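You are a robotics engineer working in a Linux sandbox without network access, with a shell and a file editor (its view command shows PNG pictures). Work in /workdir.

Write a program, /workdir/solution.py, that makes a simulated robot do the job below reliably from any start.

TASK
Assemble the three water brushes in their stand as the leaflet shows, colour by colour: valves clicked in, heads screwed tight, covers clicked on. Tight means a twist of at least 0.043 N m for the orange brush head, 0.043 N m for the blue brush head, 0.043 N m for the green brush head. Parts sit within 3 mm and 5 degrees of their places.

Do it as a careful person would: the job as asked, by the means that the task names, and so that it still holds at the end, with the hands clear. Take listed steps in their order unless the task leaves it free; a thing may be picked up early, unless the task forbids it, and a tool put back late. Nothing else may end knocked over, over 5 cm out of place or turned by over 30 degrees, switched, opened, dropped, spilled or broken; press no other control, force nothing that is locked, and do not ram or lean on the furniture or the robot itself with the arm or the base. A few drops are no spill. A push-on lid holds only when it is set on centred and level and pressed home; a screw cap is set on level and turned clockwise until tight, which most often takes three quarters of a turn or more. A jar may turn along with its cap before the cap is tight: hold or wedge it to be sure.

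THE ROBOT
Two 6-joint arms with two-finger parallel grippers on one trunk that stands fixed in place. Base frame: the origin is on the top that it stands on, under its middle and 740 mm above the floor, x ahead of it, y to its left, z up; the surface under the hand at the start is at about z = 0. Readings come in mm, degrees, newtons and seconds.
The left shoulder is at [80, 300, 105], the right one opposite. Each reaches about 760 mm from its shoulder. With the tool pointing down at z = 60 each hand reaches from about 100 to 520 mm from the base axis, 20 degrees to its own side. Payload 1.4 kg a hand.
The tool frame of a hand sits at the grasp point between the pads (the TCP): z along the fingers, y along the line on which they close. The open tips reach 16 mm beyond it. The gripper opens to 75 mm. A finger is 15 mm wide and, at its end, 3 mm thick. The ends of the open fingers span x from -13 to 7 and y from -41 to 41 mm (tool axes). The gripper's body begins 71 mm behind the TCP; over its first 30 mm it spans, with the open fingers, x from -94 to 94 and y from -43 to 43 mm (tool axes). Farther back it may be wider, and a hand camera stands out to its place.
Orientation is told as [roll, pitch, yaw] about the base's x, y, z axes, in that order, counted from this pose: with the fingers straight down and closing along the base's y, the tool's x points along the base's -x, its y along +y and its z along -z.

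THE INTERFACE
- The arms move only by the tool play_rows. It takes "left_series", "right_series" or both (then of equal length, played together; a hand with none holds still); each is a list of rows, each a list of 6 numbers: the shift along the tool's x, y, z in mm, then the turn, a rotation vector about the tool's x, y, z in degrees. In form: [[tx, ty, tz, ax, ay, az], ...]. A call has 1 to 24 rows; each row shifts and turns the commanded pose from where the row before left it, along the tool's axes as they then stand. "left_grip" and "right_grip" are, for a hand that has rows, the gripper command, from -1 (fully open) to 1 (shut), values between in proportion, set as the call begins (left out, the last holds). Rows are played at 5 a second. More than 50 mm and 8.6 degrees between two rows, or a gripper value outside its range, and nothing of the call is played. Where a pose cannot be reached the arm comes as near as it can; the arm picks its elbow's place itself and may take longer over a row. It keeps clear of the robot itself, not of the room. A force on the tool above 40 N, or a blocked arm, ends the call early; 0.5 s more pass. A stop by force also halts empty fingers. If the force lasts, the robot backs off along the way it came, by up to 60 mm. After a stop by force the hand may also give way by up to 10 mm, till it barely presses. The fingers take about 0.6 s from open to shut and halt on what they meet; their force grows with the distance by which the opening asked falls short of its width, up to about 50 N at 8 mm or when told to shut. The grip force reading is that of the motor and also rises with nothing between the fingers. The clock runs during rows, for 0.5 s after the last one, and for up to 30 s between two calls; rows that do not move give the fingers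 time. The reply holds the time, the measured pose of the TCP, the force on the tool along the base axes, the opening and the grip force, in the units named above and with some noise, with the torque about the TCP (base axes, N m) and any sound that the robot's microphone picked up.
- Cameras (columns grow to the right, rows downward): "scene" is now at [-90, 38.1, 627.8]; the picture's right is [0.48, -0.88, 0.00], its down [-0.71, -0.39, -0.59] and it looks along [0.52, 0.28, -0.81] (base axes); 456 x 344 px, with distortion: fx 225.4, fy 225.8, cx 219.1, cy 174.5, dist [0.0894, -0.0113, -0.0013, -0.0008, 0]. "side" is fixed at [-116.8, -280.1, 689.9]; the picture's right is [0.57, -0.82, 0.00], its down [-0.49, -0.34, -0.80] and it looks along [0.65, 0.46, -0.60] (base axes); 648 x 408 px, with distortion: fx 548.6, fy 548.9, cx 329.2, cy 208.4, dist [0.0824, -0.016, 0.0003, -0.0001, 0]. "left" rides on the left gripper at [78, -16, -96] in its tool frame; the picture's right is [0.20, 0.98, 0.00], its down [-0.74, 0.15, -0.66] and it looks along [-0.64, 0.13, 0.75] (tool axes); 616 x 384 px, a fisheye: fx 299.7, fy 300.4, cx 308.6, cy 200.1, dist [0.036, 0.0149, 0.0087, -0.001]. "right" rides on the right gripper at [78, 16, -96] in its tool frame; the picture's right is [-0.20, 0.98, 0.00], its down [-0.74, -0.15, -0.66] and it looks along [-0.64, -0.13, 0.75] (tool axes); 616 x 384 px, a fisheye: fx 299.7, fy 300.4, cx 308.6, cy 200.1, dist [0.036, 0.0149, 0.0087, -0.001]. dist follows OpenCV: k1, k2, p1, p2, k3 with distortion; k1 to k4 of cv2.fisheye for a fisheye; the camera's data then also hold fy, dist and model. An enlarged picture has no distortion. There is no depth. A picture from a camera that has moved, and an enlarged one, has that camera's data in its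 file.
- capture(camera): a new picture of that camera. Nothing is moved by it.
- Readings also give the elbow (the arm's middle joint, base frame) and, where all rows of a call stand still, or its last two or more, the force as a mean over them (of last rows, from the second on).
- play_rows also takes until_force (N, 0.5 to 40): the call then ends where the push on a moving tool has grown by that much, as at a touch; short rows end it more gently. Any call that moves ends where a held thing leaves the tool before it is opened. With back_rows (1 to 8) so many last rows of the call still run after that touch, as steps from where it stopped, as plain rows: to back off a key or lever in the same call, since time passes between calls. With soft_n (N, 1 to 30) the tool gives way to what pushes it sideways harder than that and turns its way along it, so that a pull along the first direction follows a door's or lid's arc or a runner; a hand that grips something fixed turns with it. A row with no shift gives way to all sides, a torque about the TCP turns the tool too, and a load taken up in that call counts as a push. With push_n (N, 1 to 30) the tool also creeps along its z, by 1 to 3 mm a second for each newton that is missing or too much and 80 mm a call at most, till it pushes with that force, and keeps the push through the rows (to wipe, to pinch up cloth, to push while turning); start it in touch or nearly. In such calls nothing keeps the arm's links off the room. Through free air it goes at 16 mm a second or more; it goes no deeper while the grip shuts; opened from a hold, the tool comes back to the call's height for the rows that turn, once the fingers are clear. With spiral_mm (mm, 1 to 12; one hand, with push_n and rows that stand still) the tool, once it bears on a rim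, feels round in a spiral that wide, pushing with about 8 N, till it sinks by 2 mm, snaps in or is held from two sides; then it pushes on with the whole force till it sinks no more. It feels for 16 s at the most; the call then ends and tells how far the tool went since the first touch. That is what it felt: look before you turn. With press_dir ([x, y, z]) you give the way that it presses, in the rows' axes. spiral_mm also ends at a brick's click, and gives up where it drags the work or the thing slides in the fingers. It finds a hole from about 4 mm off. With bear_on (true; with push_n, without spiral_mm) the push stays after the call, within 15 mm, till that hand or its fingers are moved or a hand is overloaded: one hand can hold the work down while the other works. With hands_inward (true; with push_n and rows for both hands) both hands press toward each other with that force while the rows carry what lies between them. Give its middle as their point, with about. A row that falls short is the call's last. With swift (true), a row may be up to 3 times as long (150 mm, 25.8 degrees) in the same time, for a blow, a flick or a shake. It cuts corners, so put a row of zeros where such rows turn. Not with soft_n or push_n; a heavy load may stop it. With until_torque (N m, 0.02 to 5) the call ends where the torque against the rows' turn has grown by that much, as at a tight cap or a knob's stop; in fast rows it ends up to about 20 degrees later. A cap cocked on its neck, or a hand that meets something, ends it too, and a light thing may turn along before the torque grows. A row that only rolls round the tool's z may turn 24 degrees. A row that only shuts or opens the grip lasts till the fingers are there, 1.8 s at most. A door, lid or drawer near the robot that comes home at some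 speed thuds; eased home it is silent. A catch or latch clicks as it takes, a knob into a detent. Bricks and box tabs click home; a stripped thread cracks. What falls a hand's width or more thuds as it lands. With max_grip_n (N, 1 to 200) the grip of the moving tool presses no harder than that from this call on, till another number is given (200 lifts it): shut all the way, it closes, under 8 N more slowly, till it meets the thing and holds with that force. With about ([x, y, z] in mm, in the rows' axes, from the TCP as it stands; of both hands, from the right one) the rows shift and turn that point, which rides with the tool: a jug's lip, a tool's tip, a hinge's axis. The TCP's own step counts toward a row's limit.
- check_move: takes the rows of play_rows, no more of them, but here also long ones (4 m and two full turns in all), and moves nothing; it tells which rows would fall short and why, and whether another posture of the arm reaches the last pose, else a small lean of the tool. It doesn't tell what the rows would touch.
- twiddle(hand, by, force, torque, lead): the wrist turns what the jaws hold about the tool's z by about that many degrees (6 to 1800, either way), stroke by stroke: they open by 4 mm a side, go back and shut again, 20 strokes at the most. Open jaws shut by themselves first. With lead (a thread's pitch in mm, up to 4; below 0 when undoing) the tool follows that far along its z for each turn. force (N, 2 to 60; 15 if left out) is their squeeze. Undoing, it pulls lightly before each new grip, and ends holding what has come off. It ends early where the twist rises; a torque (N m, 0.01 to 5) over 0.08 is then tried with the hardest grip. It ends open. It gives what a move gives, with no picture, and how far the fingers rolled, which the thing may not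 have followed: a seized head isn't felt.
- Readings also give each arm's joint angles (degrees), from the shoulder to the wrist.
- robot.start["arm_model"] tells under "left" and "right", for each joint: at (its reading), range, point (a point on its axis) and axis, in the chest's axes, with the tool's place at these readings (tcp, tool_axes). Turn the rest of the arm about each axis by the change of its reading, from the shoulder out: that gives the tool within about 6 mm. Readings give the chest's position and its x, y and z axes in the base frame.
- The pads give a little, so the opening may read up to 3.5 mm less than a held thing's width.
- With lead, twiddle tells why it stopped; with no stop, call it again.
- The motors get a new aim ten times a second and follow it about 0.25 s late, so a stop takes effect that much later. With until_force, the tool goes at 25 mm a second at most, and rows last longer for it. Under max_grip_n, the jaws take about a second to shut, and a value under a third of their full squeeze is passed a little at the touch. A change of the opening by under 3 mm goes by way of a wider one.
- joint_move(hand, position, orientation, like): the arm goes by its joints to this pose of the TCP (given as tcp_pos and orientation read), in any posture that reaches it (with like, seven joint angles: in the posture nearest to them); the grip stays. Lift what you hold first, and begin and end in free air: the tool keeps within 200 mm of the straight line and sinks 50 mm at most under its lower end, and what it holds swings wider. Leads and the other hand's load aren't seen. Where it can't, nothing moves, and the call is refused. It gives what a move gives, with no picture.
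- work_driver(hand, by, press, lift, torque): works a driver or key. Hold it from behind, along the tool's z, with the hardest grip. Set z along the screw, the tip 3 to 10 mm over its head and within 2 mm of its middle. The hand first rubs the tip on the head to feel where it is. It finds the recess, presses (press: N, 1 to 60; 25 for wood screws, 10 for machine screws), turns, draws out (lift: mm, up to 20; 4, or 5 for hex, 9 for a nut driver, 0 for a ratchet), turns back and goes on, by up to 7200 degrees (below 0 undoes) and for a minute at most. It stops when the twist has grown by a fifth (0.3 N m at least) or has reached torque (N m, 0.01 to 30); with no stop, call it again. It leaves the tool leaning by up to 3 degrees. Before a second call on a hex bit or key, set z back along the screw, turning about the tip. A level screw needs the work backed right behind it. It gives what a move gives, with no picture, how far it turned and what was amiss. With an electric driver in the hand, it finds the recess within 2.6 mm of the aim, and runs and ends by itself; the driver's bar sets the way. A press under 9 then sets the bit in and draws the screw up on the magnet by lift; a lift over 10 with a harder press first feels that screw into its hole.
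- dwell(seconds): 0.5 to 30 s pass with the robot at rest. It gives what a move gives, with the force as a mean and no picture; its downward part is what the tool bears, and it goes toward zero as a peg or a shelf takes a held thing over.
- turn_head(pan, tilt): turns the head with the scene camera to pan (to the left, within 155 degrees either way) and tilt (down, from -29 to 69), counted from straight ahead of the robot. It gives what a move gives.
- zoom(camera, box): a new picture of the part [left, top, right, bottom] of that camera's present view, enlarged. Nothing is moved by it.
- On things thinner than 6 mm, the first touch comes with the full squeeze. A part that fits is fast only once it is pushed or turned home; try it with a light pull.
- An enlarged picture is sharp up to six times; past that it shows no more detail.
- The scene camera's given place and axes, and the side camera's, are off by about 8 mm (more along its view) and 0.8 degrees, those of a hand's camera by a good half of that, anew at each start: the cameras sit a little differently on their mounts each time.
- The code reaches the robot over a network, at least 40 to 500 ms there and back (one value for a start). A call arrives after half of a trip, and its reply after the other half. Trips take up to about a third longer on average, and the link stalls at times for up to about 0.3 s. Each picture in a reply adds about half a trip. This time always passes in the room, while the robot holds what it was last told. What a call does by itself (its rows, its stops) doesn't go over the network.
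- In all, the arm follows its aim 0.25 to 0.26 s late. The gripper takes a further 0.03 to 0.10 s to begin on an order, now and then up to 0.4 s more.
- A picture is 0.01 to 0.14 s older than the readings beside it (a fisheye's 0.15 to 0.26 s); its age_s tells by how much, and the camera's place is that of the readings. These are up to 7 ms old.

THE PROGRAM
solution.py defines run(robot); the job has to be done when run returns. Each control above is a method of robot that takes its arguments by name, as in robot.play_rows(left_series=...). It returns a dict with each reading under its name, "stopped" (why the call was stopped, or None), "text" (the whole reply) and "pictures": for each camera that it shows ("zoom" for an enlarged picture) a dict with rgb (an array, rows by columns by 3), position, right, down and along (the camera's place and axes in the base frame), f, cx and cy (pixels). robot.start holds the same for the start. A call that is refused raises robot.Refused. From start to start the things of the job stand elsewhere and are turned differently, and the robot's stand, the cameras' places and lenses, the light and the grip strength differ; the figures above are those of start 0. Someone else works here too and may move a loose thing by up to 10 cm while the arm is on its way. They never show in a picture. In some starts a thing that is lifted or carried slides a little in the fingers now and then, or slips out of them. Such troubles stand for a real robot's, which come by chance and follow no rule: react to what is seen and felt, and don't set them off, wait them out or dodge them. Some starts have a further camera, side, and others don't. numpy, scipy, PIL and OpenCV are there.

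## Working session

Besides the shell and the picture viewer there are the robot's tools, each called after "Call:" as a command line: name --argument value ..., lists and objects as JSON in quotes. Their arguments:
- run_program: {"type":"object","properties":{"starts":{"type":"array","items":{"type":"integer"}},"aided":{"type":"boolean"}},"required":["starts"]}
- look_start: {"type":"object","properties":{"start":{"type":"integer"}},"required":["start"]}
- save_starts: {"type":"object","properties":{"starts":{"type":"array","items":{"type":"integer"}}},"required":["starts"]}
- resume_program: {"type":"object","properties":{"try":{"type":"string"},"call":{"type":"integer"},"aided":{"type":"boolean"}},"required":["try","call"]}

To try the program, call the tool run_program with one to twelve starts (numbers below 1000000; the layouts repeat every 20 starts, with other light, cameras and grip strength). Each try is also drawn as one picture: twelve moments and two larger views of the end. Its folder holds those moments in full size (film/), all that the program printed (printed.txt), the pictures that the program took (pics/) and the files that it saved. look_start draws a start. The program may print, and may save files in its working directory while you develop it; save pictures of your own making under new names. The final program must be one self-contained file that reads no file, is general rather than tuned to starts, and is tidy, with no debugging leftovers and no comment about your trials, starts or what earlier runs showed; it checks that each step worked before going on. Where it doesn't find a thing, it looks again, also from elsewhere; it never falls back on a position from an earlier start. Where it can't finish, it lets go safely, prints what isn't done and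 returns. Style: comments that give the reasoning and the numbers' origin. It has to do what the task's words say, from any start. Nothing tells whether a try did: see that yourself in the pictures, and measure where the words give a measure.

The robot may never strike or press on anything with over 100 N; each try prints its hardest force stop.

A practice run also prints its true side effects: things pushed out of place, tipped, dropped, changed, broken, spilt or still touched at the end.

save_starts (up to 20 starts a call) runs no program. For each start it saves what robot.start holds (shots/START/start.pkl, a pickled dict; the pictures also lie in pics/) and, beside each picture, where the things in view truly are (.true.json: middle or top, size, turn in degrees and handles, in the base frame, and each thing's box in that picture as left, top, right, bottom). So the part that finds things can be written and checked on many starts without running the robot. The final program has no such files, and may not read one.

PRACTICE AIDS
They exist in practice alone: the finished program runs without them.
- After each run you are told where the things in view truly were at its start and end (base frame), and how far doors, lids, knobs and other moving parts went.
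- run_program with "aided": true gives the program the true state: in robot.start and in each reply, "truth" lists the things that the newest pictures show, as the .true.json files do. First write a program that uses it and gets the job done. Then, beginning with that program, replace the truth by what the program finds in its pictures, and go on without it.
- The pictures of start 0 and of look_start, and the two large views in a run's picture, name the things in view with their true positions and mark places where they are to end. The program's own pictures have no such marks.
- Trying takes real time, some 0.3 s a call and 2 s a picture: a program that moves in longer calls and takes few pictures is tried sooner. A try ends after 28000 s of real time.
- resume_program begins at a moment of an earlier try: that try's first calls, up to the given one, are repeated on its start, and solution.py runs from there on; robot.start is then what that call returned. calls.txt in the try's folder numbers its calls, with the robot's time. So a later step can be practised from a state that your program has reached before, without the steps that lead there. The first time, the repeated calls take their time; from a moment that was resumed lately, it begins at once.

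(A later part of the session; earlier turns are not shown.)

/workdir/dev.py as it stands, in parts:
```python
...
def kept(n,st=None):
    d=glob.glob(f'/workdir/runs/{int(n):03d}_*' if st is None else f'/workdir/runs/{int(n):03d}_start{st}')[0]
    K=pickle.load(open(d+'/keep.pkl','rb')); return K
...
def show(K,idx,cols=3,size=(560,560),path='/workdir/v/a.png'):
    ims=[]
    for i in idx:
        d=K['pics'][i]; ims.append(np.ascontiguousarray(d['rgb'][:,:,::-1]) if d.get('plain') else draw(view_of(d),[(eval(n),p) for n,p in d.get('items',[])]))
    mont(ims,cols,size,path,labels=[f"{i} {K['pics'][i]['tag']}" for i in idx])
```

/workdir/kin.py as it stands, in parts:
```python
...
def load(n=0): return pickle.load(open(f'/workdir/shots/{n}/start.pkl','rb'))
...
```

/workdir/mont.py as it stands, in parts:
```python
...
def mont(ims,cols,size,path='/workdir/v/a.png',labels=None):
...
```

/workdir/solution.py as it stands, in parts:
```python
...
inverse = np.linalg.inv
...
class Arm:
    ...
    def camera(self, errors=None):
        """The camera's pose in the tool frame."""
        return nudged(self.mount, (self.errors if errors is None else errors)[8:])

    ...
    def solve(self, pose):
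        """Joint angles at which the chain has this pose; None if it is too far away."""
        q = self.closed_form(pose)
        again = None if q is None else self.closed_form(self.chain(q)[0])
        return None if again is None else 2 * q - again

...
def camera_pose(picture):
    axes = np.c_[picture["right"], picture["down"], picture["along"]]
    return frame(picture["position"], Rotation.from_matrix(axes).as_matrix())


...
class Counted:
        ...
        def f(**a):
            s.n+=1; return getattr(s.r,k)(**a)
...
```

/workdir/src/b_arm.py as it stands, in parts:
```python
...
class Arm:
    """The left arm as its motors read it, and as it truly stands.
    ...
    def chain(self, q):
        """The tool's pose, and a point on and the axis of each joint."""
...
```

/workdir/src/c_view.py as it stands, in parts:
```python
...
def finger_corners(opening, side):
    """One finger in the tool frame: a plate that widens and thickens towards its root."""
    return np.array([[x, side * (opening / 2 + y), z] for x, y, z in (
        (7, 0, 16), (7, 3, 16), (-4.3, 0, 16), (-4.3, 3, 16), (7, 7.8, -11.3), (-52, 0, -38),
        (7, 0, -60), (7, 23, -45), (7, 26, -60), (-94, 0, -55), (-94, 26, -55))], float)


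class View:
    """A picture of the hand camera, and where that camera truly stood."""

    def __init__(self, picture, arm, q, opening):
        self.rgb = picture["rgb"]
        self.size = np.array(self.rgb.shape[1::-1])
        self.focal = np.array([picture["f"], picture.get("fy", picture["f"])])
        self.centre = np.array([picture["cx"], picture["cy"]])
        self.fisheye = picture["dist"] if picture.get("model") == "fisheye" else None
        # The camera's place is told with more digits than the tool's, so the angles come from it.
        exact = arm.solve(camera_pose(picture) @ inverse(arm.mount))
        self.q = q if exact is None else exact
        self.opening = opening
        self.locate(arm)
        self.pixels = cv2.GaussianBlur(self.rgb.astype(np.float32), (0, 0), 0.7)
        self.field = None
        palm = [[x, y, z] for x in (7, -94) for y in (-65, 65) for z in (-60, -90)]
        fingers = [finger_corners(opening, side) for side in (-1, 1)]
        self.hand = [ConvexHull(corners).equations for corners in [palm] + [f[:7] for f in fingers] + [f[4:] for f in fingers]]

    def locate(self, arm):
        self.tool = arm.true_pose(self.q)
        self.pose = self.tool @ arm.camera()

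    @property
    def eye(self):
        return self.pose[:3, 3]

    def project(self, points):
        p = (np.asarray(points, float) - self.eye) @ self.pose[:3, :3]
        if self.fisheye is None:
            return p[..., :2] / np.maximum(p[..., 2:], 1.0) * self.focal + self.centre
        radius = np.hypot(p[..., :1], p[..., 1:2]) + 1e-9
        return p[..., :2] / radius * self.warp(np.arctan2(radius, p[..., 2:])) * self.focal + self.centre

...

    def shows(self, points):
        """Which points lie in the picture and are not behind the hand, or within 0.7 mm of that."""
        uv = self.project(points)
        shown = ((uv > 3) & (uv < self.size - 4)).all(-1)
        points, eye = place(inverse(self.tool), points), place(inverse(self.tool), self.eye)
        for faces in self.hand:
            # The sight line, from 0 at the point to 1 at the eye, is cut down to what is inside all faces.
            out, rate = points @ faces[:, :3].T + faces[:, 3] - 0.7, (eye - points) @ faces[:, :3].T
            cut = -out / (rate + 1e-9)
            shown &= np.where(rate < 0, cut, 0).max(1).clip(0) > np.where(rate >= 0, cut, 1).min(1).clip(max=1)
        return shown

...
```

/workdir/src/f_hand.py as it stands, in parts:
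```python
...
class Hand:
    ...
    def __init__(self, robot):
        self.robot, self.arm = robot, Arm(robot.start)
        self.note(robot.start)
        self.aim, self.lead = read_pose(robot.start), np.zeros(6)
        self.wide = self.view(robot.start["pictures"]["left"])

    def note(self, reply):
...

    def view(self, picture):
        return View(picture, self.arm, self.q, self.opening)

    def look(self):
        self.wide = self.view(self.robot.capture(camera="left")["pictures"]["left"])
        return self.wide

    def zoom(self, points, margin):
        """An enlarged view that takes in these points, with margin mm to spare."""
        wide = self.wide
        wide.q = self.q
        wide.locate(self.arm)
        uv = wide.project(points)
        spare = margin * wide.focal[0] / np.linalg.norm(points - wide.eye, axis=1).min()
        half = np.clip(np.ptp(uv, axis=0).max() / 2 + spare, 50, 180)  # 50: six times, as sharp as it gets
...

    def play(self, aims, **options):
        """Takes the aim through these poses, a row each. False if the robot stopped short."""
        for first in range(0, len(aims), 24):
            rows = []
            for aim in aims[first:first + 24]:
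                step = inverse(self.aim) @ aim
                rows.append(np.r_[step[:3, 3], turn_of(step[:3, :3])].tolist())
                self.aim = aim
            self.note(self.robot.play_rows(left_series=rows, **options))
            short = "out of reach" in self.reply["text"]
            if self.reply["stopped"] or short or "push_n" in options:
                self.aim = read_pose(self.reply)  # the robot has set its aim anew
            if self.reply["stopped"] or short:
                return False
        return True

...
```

Call:
resume_program --try "034_start0" --call 259 --aided true

```text
start 0: the program ran to its end; ended at 652 s after 58 calls; force stops 0; side effects: none; picture: runs/039_start0/film.png
truly, at the start (base frame, mm): orange brush barrel middle [721.0, 189.0, 22.0], turned 90.0 degrees; blue brush barrel middle [721.0, 129.0, 22.0], turned 90.0 degrees; green brush barrel middle [721.0, 249.0, 22.0], turned 90.0 degrees; orange brush valve middle [335.0, 130.0, 22.0], turned 180.0 degrees; orange brush head middle [270.0, 250.0, 39.0], turned 180.0 degrees; orange bristle cover middle [205.0, 190.0, 33.0], turned 180.0 degrees; blue brush valve middle [335.0, 250.0, 22.0], turned 180.0 degrees; blue brush head middle [270.0, 190.0, 40.0], turned 180.0 degrees; blue bristle cover middle [205.0, 130.0, 33.0], turned 180.0 degrees; green brush valve middle [335.0, 190.0, 22.0], turned 180.0 degrees; green brush head middle [270.0, 130.0, 42.0], turned 180.0 degrees; green bristle cover middle [205.0, 250.0, 33.0], turned 180.0 degrees; water brush stand middle [485.0, 180.0, 29.0], turned 180.0 degrees; brush project board middle [485.0, 160.0, 12.0], turned 180.0 degrees; water brush leaflet middle [538.0,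 -149.0, 133.0], turned 178.0 degrees
truly, at the end (base frame, mm): orange brush barrel middle [721.0, 189.0, 22.0], turned 90.0 degrees; blue brush barrel middle [486.0, 180.0, 69.0], turned 28.0 degrees; green brush barrel middle [721.0, 249.0, 22.0], turned 90.0 degrees; orange brush valve middle [335.0, 130.0, 22.0], turned -180.0 degrees; orange brush head middle [270.0, 250.0, 39.0], turned 180.0 degrees; orange bristle cover middle [205.0, 190.0, 33.0], turned 180.0 degrees; blue brush head middle [486.0, 180.0, 144.0], turned -11.0 degrees; blue bristle cover middle [486.0, 180.0, 161.0], turned -155.0 degrees; green brush valve middle [335.0, 190.0, 22.0], turned -180.0 degrees; green brush head middle [270.0, 130.0, 42.0], turned 180.0 degrees; green bristle cover middle [205.0, 250.0, 33.0], turned 180.0 degrees; water brush stand middle [485.0, 180.0, 29.0], turned 180.0 degrees; water brush leaflet middle [538.0, -149.0, 133.0], turned 178.0 degrees; brush project board middle [485.0, 160.0, 12.0], turned 180.0 degrees
```

```bash
cd /workdir && cut -c1-230 runs/039_start0/log.txt | tail -75; python -c "
from dev import *
K=kept(39); print([(i,d['tag']) for i,d in enumerate(K['pics'])]); n=len(K['pics']); show(K,[0,1,3,4,6,7,8,9,10,n-3,n-2,n-1],4,(440,440))"
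```

```text
   . 595.1  [473.95 178.52 210.71] lead [4.  5.7 4. ] F [1.0, -0.7, 1.3] [-0.01, 0.03, 0.0] g 15.6 50.0 
pic 5 wide
held 0.9105125545665037 [-0.03  0.01  0.07 -0.04  0.11  0.02] [0.15 0.07 0.11 0.16 0.21 0.97]
pic 6 both 0.91 0.95
miss [-5.83 -5.92 45.64] 1.0851187967806009
   . 599.8  [478.54 182.4  203.4 ] lead [3.2 5.6 2.4] F [1.2, 0.2, 0.8] [0.05, 0.03, 0.02] g 15.6 50.2 
   . 603.7  [478.57 183.48 207.77] lead [3.2 6.4 2.4] F [2.3, 0.5, 1.8] [0.01, 0.06, -0.01] g 15.6 49.8 
held 0.9407297148520319 [-0.    0.06  0.02 -0.05 -0.01 -0.01] [0.15 0.07 0.1  0.16 0.21 0.97]
pic 7 both 0.94 0.96
miss [-0.58 -0.19 43.23] 0.24752900814793577
   . 608.0  [478.55 183.76 183.73] lead [3.6 6.4 2.5] F [0.6, -0.1, -0.1] [0.0, 0.02, 0.03] g 15.6 49.4 
held 0.9710538640755655 [-0.05  0.   -0.02 -0.03 -0.07  0.02] [0.13 0.05 0.09 0.13 0.18 0.97]
pic 8 both 0.97 0.95
miss [ 0.71 -0.07 18.68] 0.24591514344890503
   . 612.3  [478.47 183.98 178.08] lead [2.9 6.4 2.8] F [0.5, 0.7, 0.9] [0.02, 0.02, -0.05] g 15.6 49.8 
   . 616.2  [477.47 184.38 178.89] lead [3.4 5.9 2.3] F [2.0, -0.4, 0.9] [0.02, 0.0, 0.02] g 15.6 50.4 
held 0.9457654287114204 [ 0.03  0.02 -0.06 -0.01  0.   -0.01] [0.13 0.05 0.09 0.13 0.18 0.97]
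pic 9 both 0.95 0.97
miss [-0.25  0.08 13.61] 0.09905261708527414
CHECKPOINT cover_over 287
   . 619.6  [477.63 184.71 167.1 ] lead [3.3 5.9 2. ] F [1.6, -0.1, 0.6] [-0.03, -0.01, 0.01] g 15.6 50.2 
REL [-0.1   0.12  2.42]
held 0.9751063314010823 [ 0.15 -0.05  0.15  0.05  0.39 -0.  ] [0.14 0.05 0.08 0.12 0.16 0.97]
pic 10 both 0.98 0.78
miss [-0.15  0.23 -0.68] 0.243961875805317
   . 622.7  [476.5  184.43 165.1 ] lead [ 0.4  7.5 -5.8] F [-0.2, -0.2, 2.2] [0.0, 0.01, 0.01] g 15.6 50.6 
REL 2 [-1.02 -0.07 -2.11]
held 0.9835252007093171 [ 0.05  0.02 -0.13 -0.04 -0.07  0.01] [0.13 0.05 0.08 0.11 0.16 0.97]
pic 11 both 0.98 0.96
miss [ 0.92 -0.27  0.18] 0.19285399153748187
TRUTH [('blue barrel', [485.0, 180.0, 69.0], 28.0, 1, [17.0, 121.0]), ('blue head', [484.0, 180.0, 144.0], -11.0, 1, [113.0, 175.0]), ('blue bristle cover', [483.0, 181.0, 162.0], -154.0, 2, [138.0, 187.0])]
   . 626.2  [475.79 185.32 163.92] lead [ -3.1   7.9 -12.2] F [0.1, -0.3, 2.9] [0.04, -0.01, 0.01] g 15.6 49.9 heard: snap
REL 4 [ 0.09  0.59 -0.49]
held 0.9744860577436308 [-0.28  0.02  0.19  0.01 -0.22 -0.02] [0.11 0.05 0.08 0.11 0.16 0.97]
pic 12 both 0.97 0.97
miss [ 1.21 -0.36 -0.16] 0.3029565797319462
TRUTH [('blue barrel', [484.0, 180.0, 69.0], 28.0, 1, [17.0, 121.0]), ('blue head', [483.0, 181.0, 144.0], -11.0, 1, [113.0, 175.0]), ('blue bristle cover', [482.0, 181.0, 161.0], -155.0, 1, [137.0, 185.0])]
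   . 629.5  [475.99 184.92 163.04] lead [ -9.8  10.3 -22.3] F [0.9, 0.0, 6.5] [-0.01, 0.02, 0.03] g 15.6 50.0 
REL 7 [ 1.08 -0.85 -0.32]
held 0.9495549820514733 [ 0.01  0.03 -0.06  0.03 -0.   -0.05] [0.12 0.05 0.08 0.12 0.16 0.97]
pic 13 both 0.95 0.98
miss [ 1.45 -0.44 -0.41] 0.4818054948151635
TRUTH [('blue barrel', [484.0, 180.0, 69.0], 28.0, 1, [17.0, 121.0]), ('blue head', [483.0, 181.0, 144.0], -11.0, 1, [113.0, 175.0]), ('blue bristle cover', [483.0, 181.0, 161.0], -155.0, 1, [137.0, 185.0])]
   . 633.0  [475.18 185.91 162.44] lead [-15.9  11.4 -32.3] F [-1.5, 0.0, 6.9] [-0.05, -0.05, -0.01] g 15.6 50.1 
REL 10 [ 0.52  0.27 -0.26]
held 0.9767649796595513 [ 0.02  0.01 -0.02 -0.01  0.03 -0.  ] [0.11 0.05 0.08 0.12 0.15 0.97]
pic 14 both 0.98 0.97
miss [ 1.41 -0.43 -0.33] 0.49036345168162343
TRUTH [('blue barrel', [484.0, 181.0, 69.0], 28.0, 2, [17.0, 121.0]), ('blue head', [482.0, 181.0, 144.0], -11.0, 1, [113.0, 175.0]), ('blue bristle cover', [482.0, 181.0, 161.0], -155.0, 1, [137.0, 185.0])]
   . 636.4  [474.97 186.31 161.96] lead [-22.8  13.2 -41.8] F [0.7, -0.4, 11.1] [-0.06, -0.01, 0.02] g 15.6 50.0 
REL 13 [ 0.97 -0.12 -0.03]
held 0.9580740378305711 [ 0.   -0.01 -0.03 -0.   -0.03  0.01] [0.12 0.05 0.09 0.11 0.16 0.97]
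pic 15 both 0.96 0.97
miss [ 1.43 -0.43 -0.35] 0.6568826859944842
TRUTH [('blue barrel', [484.0, 181.0, 69.0], 28.0, 1, [16.0, 121.0]), ('blue head', [482.0, 181.0, 144.0], -11.0, 1, [113.0, 175.0]), ('blue bristle cover', [482.0, 182.0, 161.0], -155.0, 1, [137.0, 185.0])]
   . 639.8  [473.65 187.11 160.49] lead [-31.5  15.4 -52.9] F [-1.1, -0.3, 14.4] [-0.03, -0.07, -0.03] g 15.6 50.1 
REL 17 [-0.05  0.36 -1.19]
held 0.9740788930251205 [-0.01 -0.03  0.04  0.05 -0.03 -0.01] [0.11 0.05 0.08 0.12 0.16 0.97]
pic 16 both 0.97 0.97
miss [ 1.53 -0.46 -0.57] 0.997391081645394
TRUTH [('blue barrel', [484.0, 181.0, 69.0], 28.0, 2, [16.0, 121.0]), ('blue head', [482.0, 182.0, 144.0], -11.0, 2, [112.0, 175.0]), ('blue bristle cover', [482.0, 182.0, 161.0], -155.0, 1, [136.0, 185.0])]
   . 643.2  [473.44 187.7  159.12] lead [-41.6  18.  -63.1] F [1.7, -0.2, 18.8] [-0.03, -0.07, 0.0] g 15.6 49.9 
REL 21 [ 0.96 -0.09 -1.39]
held 0.957808782493523 [ 0.03  0.02 -0.08 -0.06 -0.01  0.03] [0.12 0.05 0.09 0.11 0.16 0.97]
pic 17 both 0.96 0.94
miss [ 1.89 -0.59 -0.93] 1.4175287203823619
TRUTH [('blue barrel', [484.0, 181.0, 69.0], 28.0, 1, [16.0, 121.0]), ('blue head', [483.0, 182.0, 144.0], -11.0, 1, [112.0, 175.0]), ('blue bristle cover', [482.0, 182.0, 161.0], -155.0, 1, [136.0, 185.0])]
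   . 646.6  [476.7  185.49 164.78] lead [4.2 5.1 2.4] F [0.2, 0.5, -0.4] [-0.03, 0.02, -0.02] g 15.6 50.3 
held 0.9678179196224785 [-0.13  0.02  0.27 -0.04  0.13  0.01] [0.13 0.05 0.08 0.12 0.17 0.97]
pic 18 both 0.97 0.59
miss [ 1.5  -0.38  4.48] 0.33834875822690036
   . 648.9  [476.7  185.99 164.88] lead [4.2 4.6 2.3] F [1.4, -0.9, -0.2] [0.03, 0.03, 0.0] g 31.5 0.0 
   . 651.8  [451.12 200.16 228.14] lead [1.9 4.  1.8] F [-1.5, -0.5, -0.9] [0.0, -0.02, 0.06] g 31.5 0.0 
pic 19 end
TRUTH [('blue barrel', [486.0, 180.0, 69.0], 28.0, 0, [17.0, 121.0]), ('blue head', [486.0, 180.0, 144.0], -11.0, 0, [113.0, 175.0]), ('blue bristle cover', [486.0, 180.0, 161.0], -155.0, 0, [137.0, 185.0])]
[(0, 'head 0.92'), (1, 'cover 0.90'), (2, 'cover 0.90'), (3, 'cover 0.91'), (4, 'held 0.99'), (5, 'wide'), (6, 'both 0.91 0.95'), (7, 'both 0.94 0.96'), (8, 'both 0.97 0.95'), (9, 'both 0.95 0.97'), (10, 'both 0.98 0.78'), (11, 'both 0.98 0.96'), (12, 'both 0.97 0.97'), (13, 'both 0.95 0.98'), (14, 'both 0.98 0.97'), (15, 'both 0.96 0.97'), (16, 'both 0.97 0.97'), (17, 'both 0.96 0.94'), (18, 'both 0.97 0.59'), (19, 'end')]
```

View /workdir/v/a.png

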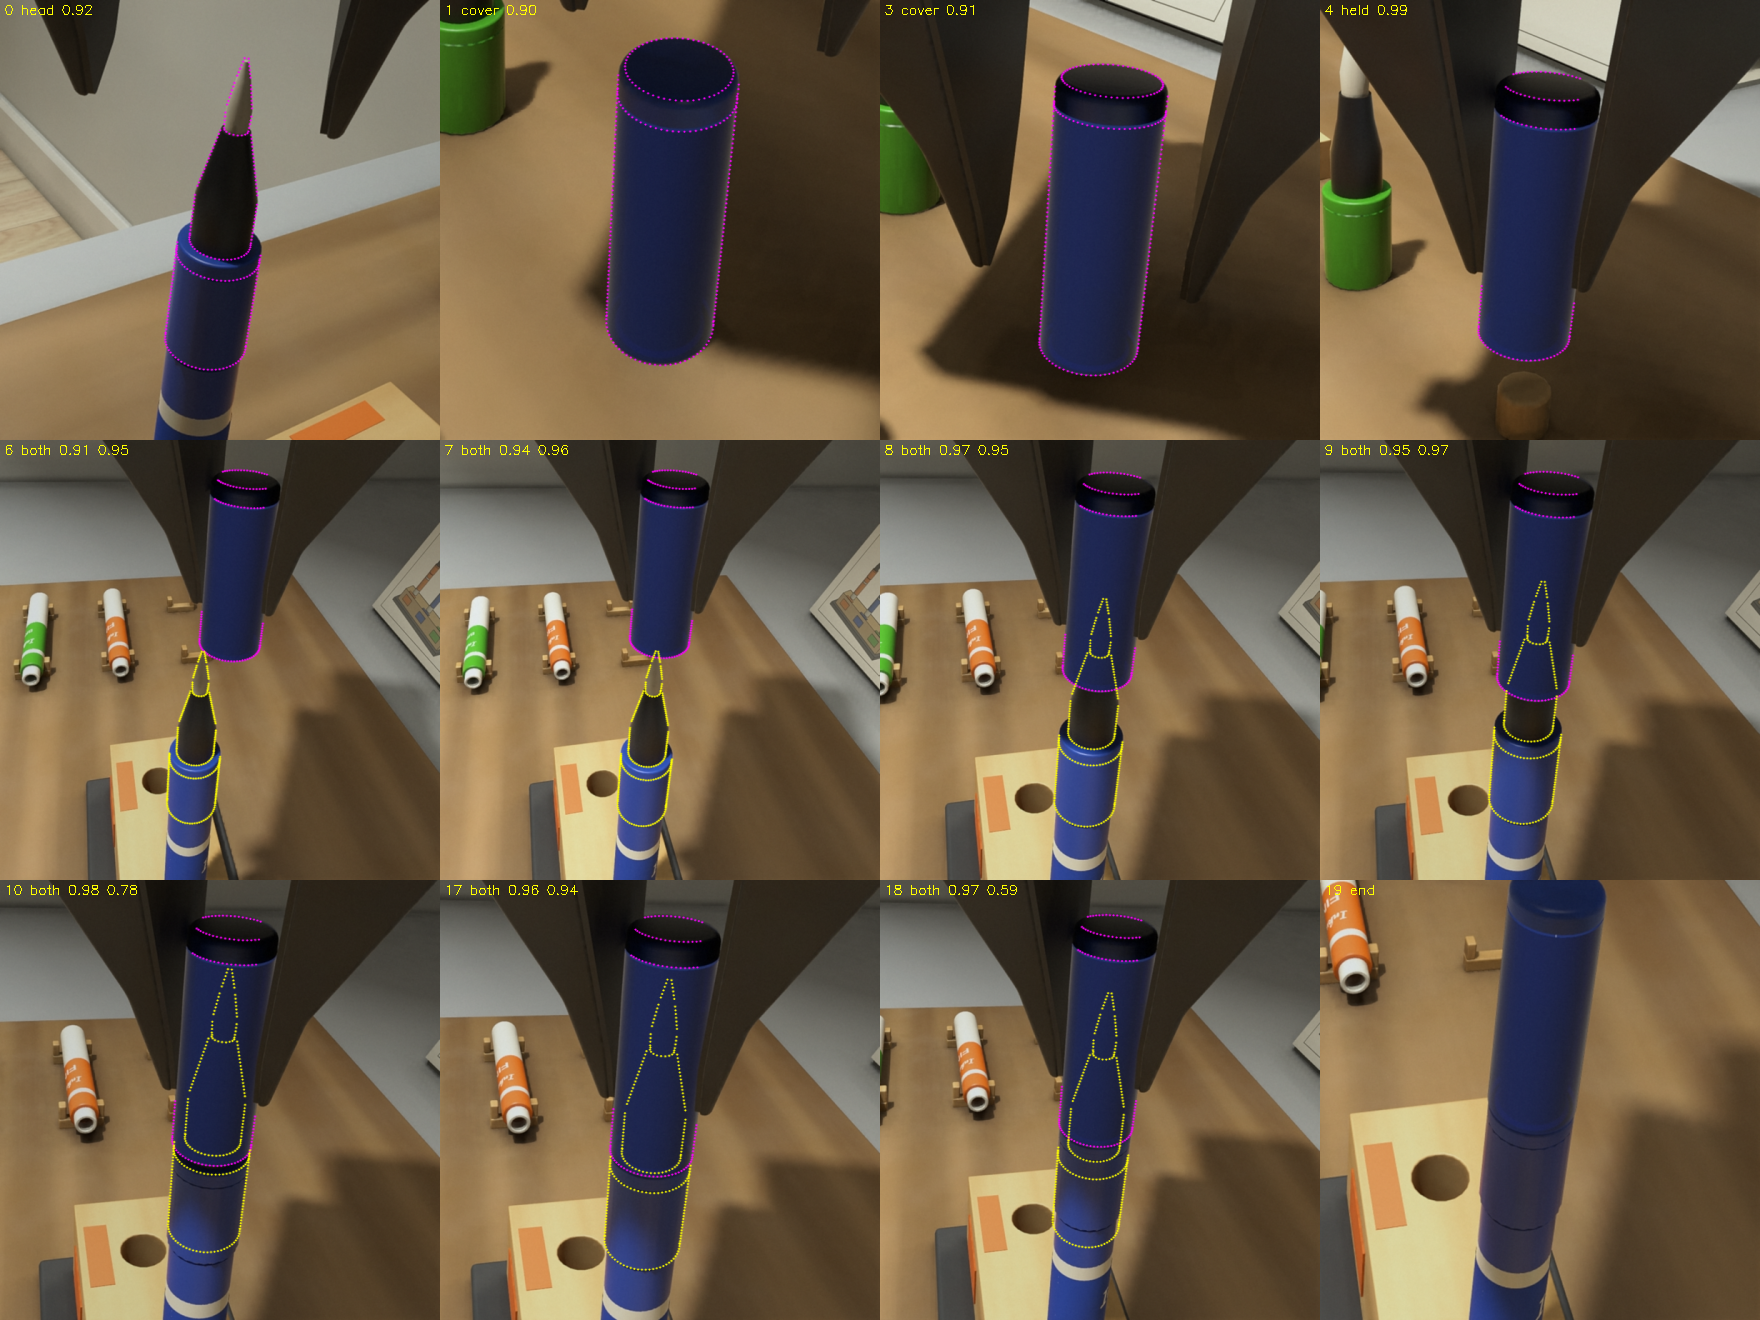

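```bash
cd /workdir && cp -r src src_old && grep -E "REL|heard|miss" runs/028_start0/log.txt | cut -c1-200 | head -30; python - <<'E'
import re
p='src/c_view.py'; s=open(p).read()
a=s.index('class View:'); b=s.index('    @property\n    def eye')
s=s[:a]+'''class View:
    """A picture and where its camera truly stood; for the hand's camera also where the hand was."""

    def __init__(self, picture, pose, tool=np.eye(4), opening=None):
        self.rgb, self.pose, self.tool = picture["rgb"], pose, tool
        self.size = np.array(self.rgb.shape[1::-1])
        self.focal = np.array([picture["f"], picture.get("fy", picture["f"])])
        self.centre = np.array([picture["cx"], picture["cy"]])
        self.fisheye = picture["dist"] if picture.get("model") == "fisheye" else None
        self.pixels = cv2.GaussianBlur(self.rgb.astype(np.float32), (0, 0), 0.7)
        self.field, self.hand = None, []
        if opening is not None:
            palm = [[x, y, z] for x in (7, -94) for y in (-65, 65) for z in (-60, -90)]
            fingers = [finger_corners(opening, side) for side in (-1, 1)]
            solids = [palm] + [f[:7] for f in fingers] + [f[4:] for f in fingers]
            self.hand = [ConvexHull(corners).equations for corners in solids]

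'''+s[b:]
s=s.replace('''    def shows(self, points):''','''    def box(self, points, margin):
        """The square to enlarge for these points and margin mm round them, by six times at most."""
        uv = self.project(points)
        spare = margin * self.focal[0] / np.linalg.norm(points - self.eye, axis=1).min()
        half = np.clip(np.ptp(uv, axis=0).max() / 2 + spare, self.size[0] / 12, self.size[1] / 2 - 2)
        middle = np.clip((uv.min(0) + uv.max(0)) / 2, half, self.size - half)
        return [int(x) for x in np.r_[middle - half, middle + half]]

    def shows(self, points):''')
open(p,'w').write(s)
p='src/f_hand.py'; s=open(p).read()
a=s.index('    def view(self'); b=s.index('    def play(self')
s=s[:a]+'''    def view(self, picture):
        # The camera's place is told with more digits than the tool's, so the angles come from it.
        exact = self.arm.solve(camera_pose(picture) @ inverse(self.arm.mount))
        self.q = self.q if exact is None else exact
        return View(picture, self.pose @ self.arm.camera(), self.pose, self.opening)

    def look(self):
        return self.view(self.robot.capture(camera="left")["pictures"]["left"])

    def zoom(self, points, margin):
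        box = View(self.robot.start["pictures"]["left"], self.pose @ self.arm.camera()).box(points, margin)
        return self.view(self.robot.zoom(camera="left", box=box)["pictures"]["zoom"])

'''+s[b:]
s=s.replace('''        self.wide = self.view(robot.start["pictures"]["left"])\n''','')
open(p,'w').write(s)
E
cat > x11.py <<'E'
import pickle
def run(robot):
    out=[]
    r=robot.turn_head(pan=22,tilt=50); w=robot.capture(camera='scene')['pictures']['scene']; out.append(w)
    W=View(w,camera_pose(w))
    for x in (200,400,600,800):
        for y in (50,250):
            out.append(robot.zoom(camera='scene',box=W.box(np.array([[x,y,20.]]),195))['pictures']['zoom'])
    pickle.dump(out,open('tiles.pkl','wb'))
E
cat src/[a-y]_*.py x11.py > solution.py; python - <<'E'
from kin import load
import numpy as np
for n in range(20):
    s=load(n); p=s['pictures']['scene']; print(n,p['rgb'].shape,round(p['f']),np.round(p['position']),np.round(p['rgb'][150:260,200:330].mean((0,1))),(p['rgb'][100:260,200:330].max(2)>250).mean().round(2),s['head pan, tilt'])
E
```

```text
REL [-0.59  0.29 -2.93]
   . 321.9  [475.91 184.35 135.09] lead [-35.6  11.4 -49.5] F [-0.2, 0.2, 12.2] [-0.03, -0.06, 0.0] g 6.8 50.2 heard: snap
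REL [ -3.13   0.96 -16.53]
REL [  0.65  -1.15 -12.36]
0 (344, 456, 3) 225 [-90.  38. 628.] [157. 140. 117.] 0.0 [28.6, 53.7]
1 (344, 456, 3) 217 [-78.  32. 640.] [155. 140. 115.] 0.01 [21.3, 45.6]
2 (344, 456, 3) 217 [-86.  49. 640.] [148. 123.  91.] 0.0 [33.3, 45.2]Traceback (most recent call last):
  File "<stdin>", line 4, in <module>
KeyError: 'head pan, tilt'
```

```bash
cd /workdir && python - <<'E'
from kin import load
import numpy as np
for n in range(20):
    s=load(n); p=s['pictures']['scene']; print(n,p['rgb'].shape,round(p['f']),np.round(p['position']),np.round(p['along'],2),np.round(p['rgb'][150:260,200:330].mean((0,1))),(p['rgb'][100:260,200:330].max(2)>250).mean().round(2),s.get('head pan, tilt'),list(s['pictures']), s['pictures']['left']['rgb'].shape)
print(load(3)['text'][:1500]); print(load(3).keys())
E
```

```text
0 (344, 456, 3) 225 [-90.  38. 628.] [ 0.52  0.28 -0.81] [157. 140. 117.] 0.0 [28.6, 53.7] ['scene', 'right', 'left', 'side'] (384, 616, 3)
1 (344, 456, 3) 217 [-78.  32. 640.] [ 0.65  0.25 -0.72] [155. 140. 115.] 0.01 [21.3, 45.6] ['scene', 'right', 'left', 'side'] (384, 616, 3)
2 (344, 456, 3) 217 [-86.  49. 640.] [ 0.59  0.39 -0.71] [148. 123.  91.] 0.0 [33.3, 45.2] ['scene', 'right', 'left', 'side'] (384, 616, 3)
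3 (344, 456, 3) 340 [-369.   10.  368.] [ 0.96  0.13 -0.25] [102.  97.  83.] 0.0 None ['scene', 'right', 'left', 'side'] (384, 616, 3)
4 (344, 456, 3) 181 [-83.  10. 626.] [ 0.57  0.07 -0.82] [130. 122. 111.] 0.0 [7.2, 55.1] ['scene', 'right', 'left', 'side'] (384, 616, 3)
5 (344, 456, 3) 167 [-83.  39. 637.] [ 0.61  0.31 -0.73] [139. 121. 102.] 0.01 [27.0, 47.1] ['scene', 'right', 'left', 'side'] (384, 616, 3)
6 (344, 456, 3) 203 [-77.  14. 634.] [ 0.64  0.11 -0.76] [151. 135. 116.] 0.0 [9.8, 49.1] ['scene', 'right', 'left', 'side'] (384, 616, 3)
7 (344, 456, 3) 200 [-83.  15. 626.] [ 0.56  0.11 -0.82] [183. 177. 157.] 0.07 [11.0, 55.1] ['scene', 'right', 'left', 'side'] (384, 616, 3)
8 (344, 456, 3) 204 [-75.  22. 640.] [ 0.68  0.18 -0.71] [142. 136. 113.] 0.0 [14.8, 45.6] ['scene', 'right', 'left', 'side'] (384, 616, 3)
9 (344, 456, 3) 170 [-86.  12. 623.] [ 0.54  0.09 -0.84] [122. 126. 127.] 0.0 [9.5, 57.1] ['scene', 'right', 'left', 'side'] (384, 616, 3)
10 (344, 456, 3) 176 [-74.  14. 638.] [ 0.68  0.11 -0.72] [130. 130. 116.] 0.0 [9.1, 46.4] ['scene', 'right', 'left', 'side'] (384, 616, 3)
11 (344, 456, 3) 159 [-89.  34. 626.] [ 0.52  0.25 -0.82] [157. 144. 133.] 0.0 [25.6, 54.9] ['scene', 'right', 'left', 'side'] (384, 616, 3)
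12 (344, 456, 3) 468 [-672.  222.  566.] [ 0.93 -0.08 -0.35] [161. 137. 107.] 0.03 None ['scene', 'right', 'left', 'side'] (384, 616, 3)
13 (344, 456, 3) 197 [-79.  12. 630.] [ 0.61  0.09 -0.79] [146. 140. 127.] 0.0 [8.6, 52.0] ['scene', 'right', 'left', 'side'] (384, 616, 3)
14 (344, 456, 3) 225 [-83.  39. 636.] [ 0.6   0.3  -0.74] [138. 119.  96.] 0.01 [26.8, 47.8] ['scene', 'right', 'left', 'side'] (384, 616, 3)
15 (344, 456, 3) 189 [-79.  13. 631.] [ 0.62  0.1  -0.78] [148. 139. 127.] 0.0 [9.1, 51.4] ['scene', 'right', 'left', 'side'] (384, 616, 3)
16 (344, 456, 3) 195 [-80.   8. 629.] [ 0.6   0.06 -0.8 ] [154. 141. 124.] 0.0 [5.3, 53.1] ['scene', 'right', 'left', 'side'] (384, 616, 3)
17 (344, 456, 3) 468 [-328.  159.  503.] [ 0.9   0.09 -0.42] [119.  93.  65.] 0.0 None ['scene', 'right', 'left', 'side'] (384, 616, 3)
18 (344, 456, 3) 349 [-321.   96.  523.] [ 0.89  0.03 -0.45] [139. 121.  99.] 0.0 None ['scene', 'right', 'left', 'side'] (384, 616, 3)
19 (344, 456, 3) 159 [-84.  43. 638.] [ 0.6   0.34 -0.73] [155. 143. 127.] 0.0 [29.7, 46.8] ['scene', 'right', 'left', 'side'] (384, 616, 3)
time_s: 0.0
left_tcp_pos: [398.2, 296.3, 106.2]
left_orientation: [-0.3, 0.9, 0.0]
left_contact_force: [0.7, 0.3, 0.8]
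left_wrist_torque: [-0.01, -0.02, 0.01]
left_opening: 75.1
left_gripper_force: 0.0
left_joint angles: [0.4, 25.5, 0.0, 77.8, 77.6, 89.7, 0.4]
left_elbow: [194.2, 299.0, 343.0]
right_tcp_pos: [400.4, -296.0, 115.9]
right_orientation: [0.4, 1.4, 0.0]
right_contact_force: [0.2, 0.4, 0.6]
right_wrist_torque: [0.04, -0.01, 0.0]
right_opening: 75.1
right_gripper_force: 0.1
right_joint angles: [0.4, 26.6, 0.0, 74.0, 80.8, 89.6, 0.4]
right_elbow: [198.0, -298.9, 341.1]
chest position: [-0.1, 0.1, 105.0]
chest axes: [[1.0, 0.0, 0.0], [0.0, 1.0, 0.0], [0.0, 0.0, 1.0]]
dict_keys(['stopped', 'text', 'time_s', 'left_tcp_pos', 'left_orientation', 'left_contact_force', 'left_wrist_torque', 'left_opening', 'left_gripper_force', 'left_joint angles', 'left_elbow', 'right_tcp_pos', 'right_orientation', 'right_contact_force', 'right_wrist_torque', 'right_opening', 'right_gripper_force', 'right_joint angles', 'right_elbow', 'chest position', 'chest axes', 'pictures', 'arm_model'])
```

```bash
cd /workdir && python - <<'E'
from dev import *
ims=[];L=[]
for n in (3,12,17,18,11,7):
    s=load(n); ims.append(np.ascontiguousarray(s['pictures']['scene']['rgb'][:,:,::-1])); L.append(n)
mont(ims,3,(620,468),labels=L)
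for n in range(20):
    p=load(n)['pictures']['side']; print(n,round(p['f']),np.round(p['position']),np.round(p['along'],2))
E
```

```text
0 549 [-117. -280.  690.] [ 0.65  0.46 -0.6 ]
1 549 [-567.    8.  817.] [ 0.83  0.09 -0.55]
2 549 [-145. -214.  714.] [ 0.66  0.4  -0.63]
3 549 [1022.  772.  368.] [-0.7  -0.67 -0.27]
4 484 [-89. 147. 846.] [ 0.62 -0.01 -0.79]
5 489 [-58.  69. 898.] [ 0.57  0.06 -0.82]
6 474 [992.  14. 895.] [-0.48  0.23 -0.84]
7 549 [-383.  185. 1054.] [ 0.68 -0.05 -0.73]
8 549 [ -87. -305.  706.] [ 0.62  0.49 -0.61]
9 491 [-20. -34. 903.] [ 0.55  0.13 -0.83]
10 508 [962. -67. 902.] [-0.47  0.31 -0.82]
11 491 [-120.   99.  820.] [ 0.65  0.04 -0.76]
12 549 [-1213.  1772.  1513.] [ 0.63 -0.59 -0.51]
13 496 [-173.  153.  766.] [ 0.7   0.09 -0.71]
14 500 [-162.  138.  784.] [ 0.69 -0.01 -0.72]
15 549 [-330.  245. 1092.] [ 0.63 -0.1  -0.77]
16 549 [-194. -284. 1145.] [ 0.51  0.38 -0.77]
17 507 [964. 313. 893.] [-0.49 -0.12 -0.86]
18 549 [-1311.  1872.  1214.] [ 0.68 -0.62 -0.4 ]
19 522 [ -77. -156.  814.] [ 0.6   0.34 -0.73]
```

View /workdir/v/a.png

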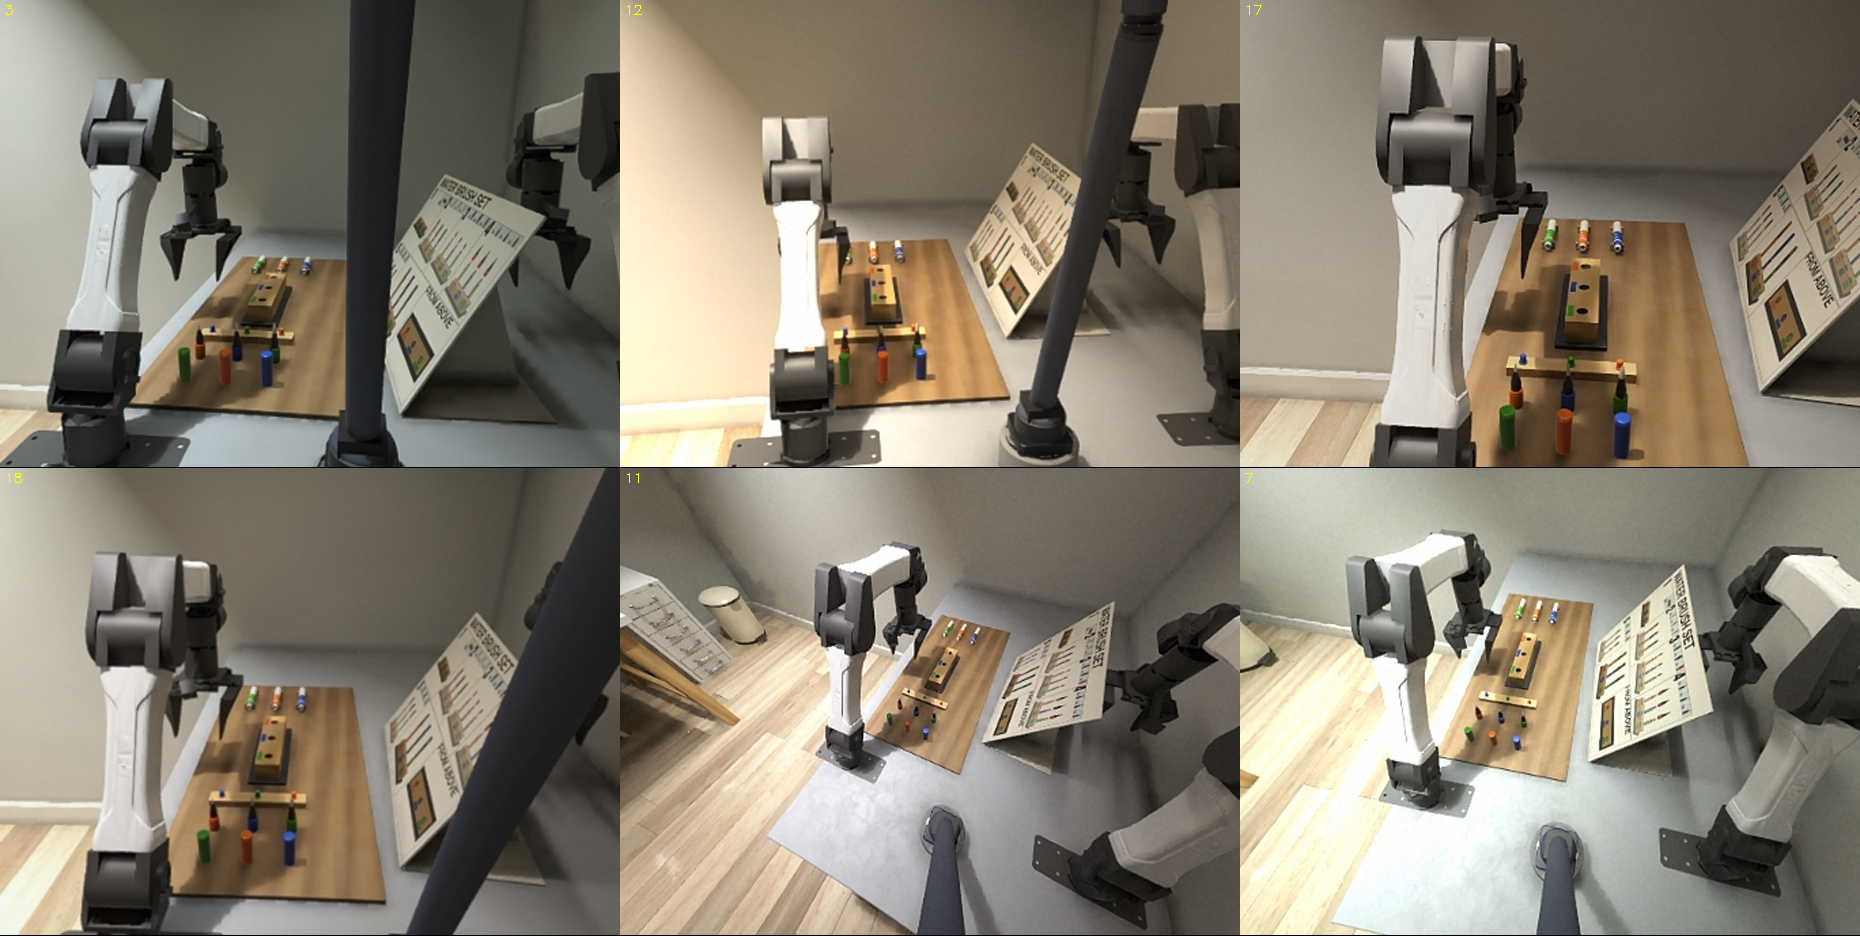

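```bash
cd /workdir && grep -E "REL|miss" runs/027_start0/log.txt | tail -14 | cut -c1-160; cat runs/033_start0/log.txt | grep -E "miss|REL" | tail; python - <<'E'
from dev import *
K=kept(39); print([d['rgb'].shape for d in K['pics']][:6])
a=Arm(load(0)); print(a.low,a.high,a.square,a.wrist_centre,a.wrist_link)
t,p,ax=a.chain(np.array([0,25,76,79,90,0.])); print(p,t)
print(a.chain(np.array([0,25,76,79,90,0.]))[2])
E
```

```text
miss [ 0.28  0.19 25.47] 0.48966605935849006 top [482.97 180.91 117.4 ]
miss [-0.53 -0.79  7.59] 0.6458563662673288 top [482.79 181.55 117.83]
miss [ 0.29 -0.55  4.65] 0.4130448908306944 top [482.86 181.62 117.65]
miss [-0.27  0.79  3.41] 0.5778316220037171 top [482.65 181.38 117.8 ]
REL [-1.45  1.05 -2.72]
miss [ 0.54 -0.19 -2.6 ] 1.917220395594802 top [480.24 182.58 117.09]
REL 3 [ 2.46 -0.24 -4.72]
miss [ 0.97 -0.39 -5.1 ] 1.8560304812991024 top [481.18 181.99 116.82]
REL 5 [ 0.51  0.23 -7.25]
miss [ 0.83 -0.32 -7.52] 2.1420357392761256 top [480.48 182.32 116.41]
REL 8 [ 0.79 -0.17 -9.25]
miss [ 1.05 -0.44 -9.18] 2.174212690593235 top [480.08 182.68 115.93]
REL 12 [ -0.28   0.64 -13.75]
miss [  0.95  -0.27 -13.03] 2.5108757302577076 top [478.96 183.7  114.81]
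REL -25 [ 0.61  1.11 -3.53]
miss [ 0.11  0.1  -3.69] 1.1806646993976369 top [481.54 181.96 116.41]
REL -50 [ 1.19  0.96 -2.81]
miss [ 0.18  0.11 -3.87] 1.3358793917073646 top [481.53 182.67 116.86]
REL -75 [ 0.73 -0.19 -3.56]
miss [ 0.52 -0.12 -3.83] 1.110433971177165 top [481.38 182.93 116.52]
REL -100 [ 0.41 -0.82 -3.31]
miss [-0.01 -0.03 -3.97] 1.3157417254562151 top [481.19 183.17 116.43]
REL -125 [ 0.54 -1.71 -3.16]
miss [ 0.12 -0.17 -4.14] 1.6409919219521765 top [481.38 182.99 116.68]
[(616, 616, 3), (616, 616, 3), (616, 616, 3), (616, 616, 3), (616, 616, 3), (384, 616, 3)]
[-148.  -88.    2.  -88.    2. -118.] [173. 118. 175.  88. 178. 118.] [[ 60.   300.1   64.2 ]
 [ 80.   300.04 105.1 ]
 [ 80.03 300.05 369.18]
 [324.96 300.05 429.17]] [ -43.94   -0.04 -166.27] 74.07540523536233
[[ 60.   300.1   64.2 ]
 [ 80.   300.04 105.1 ]
 [191.64 300.06 344.42]
 [443.51 300.06 356.58]
 [483.   300.13 282.5 ]
 [443.56 300.06 247.26]] [[ -1.    -0.     0.   399.57]
 [ -0.     1.    -0.   300.08]
 [ -0.    -0.    -1.   116.23]
 [  0.     0.     0.     1.  ]]
[[ 0.  0. -1.]
 [-0.  1.  0.]
 [-0.  1. -0.]
 [-0.  1. -0.]
 [ 1.  0. -0.]
 [-0.  0.  1.]]
```

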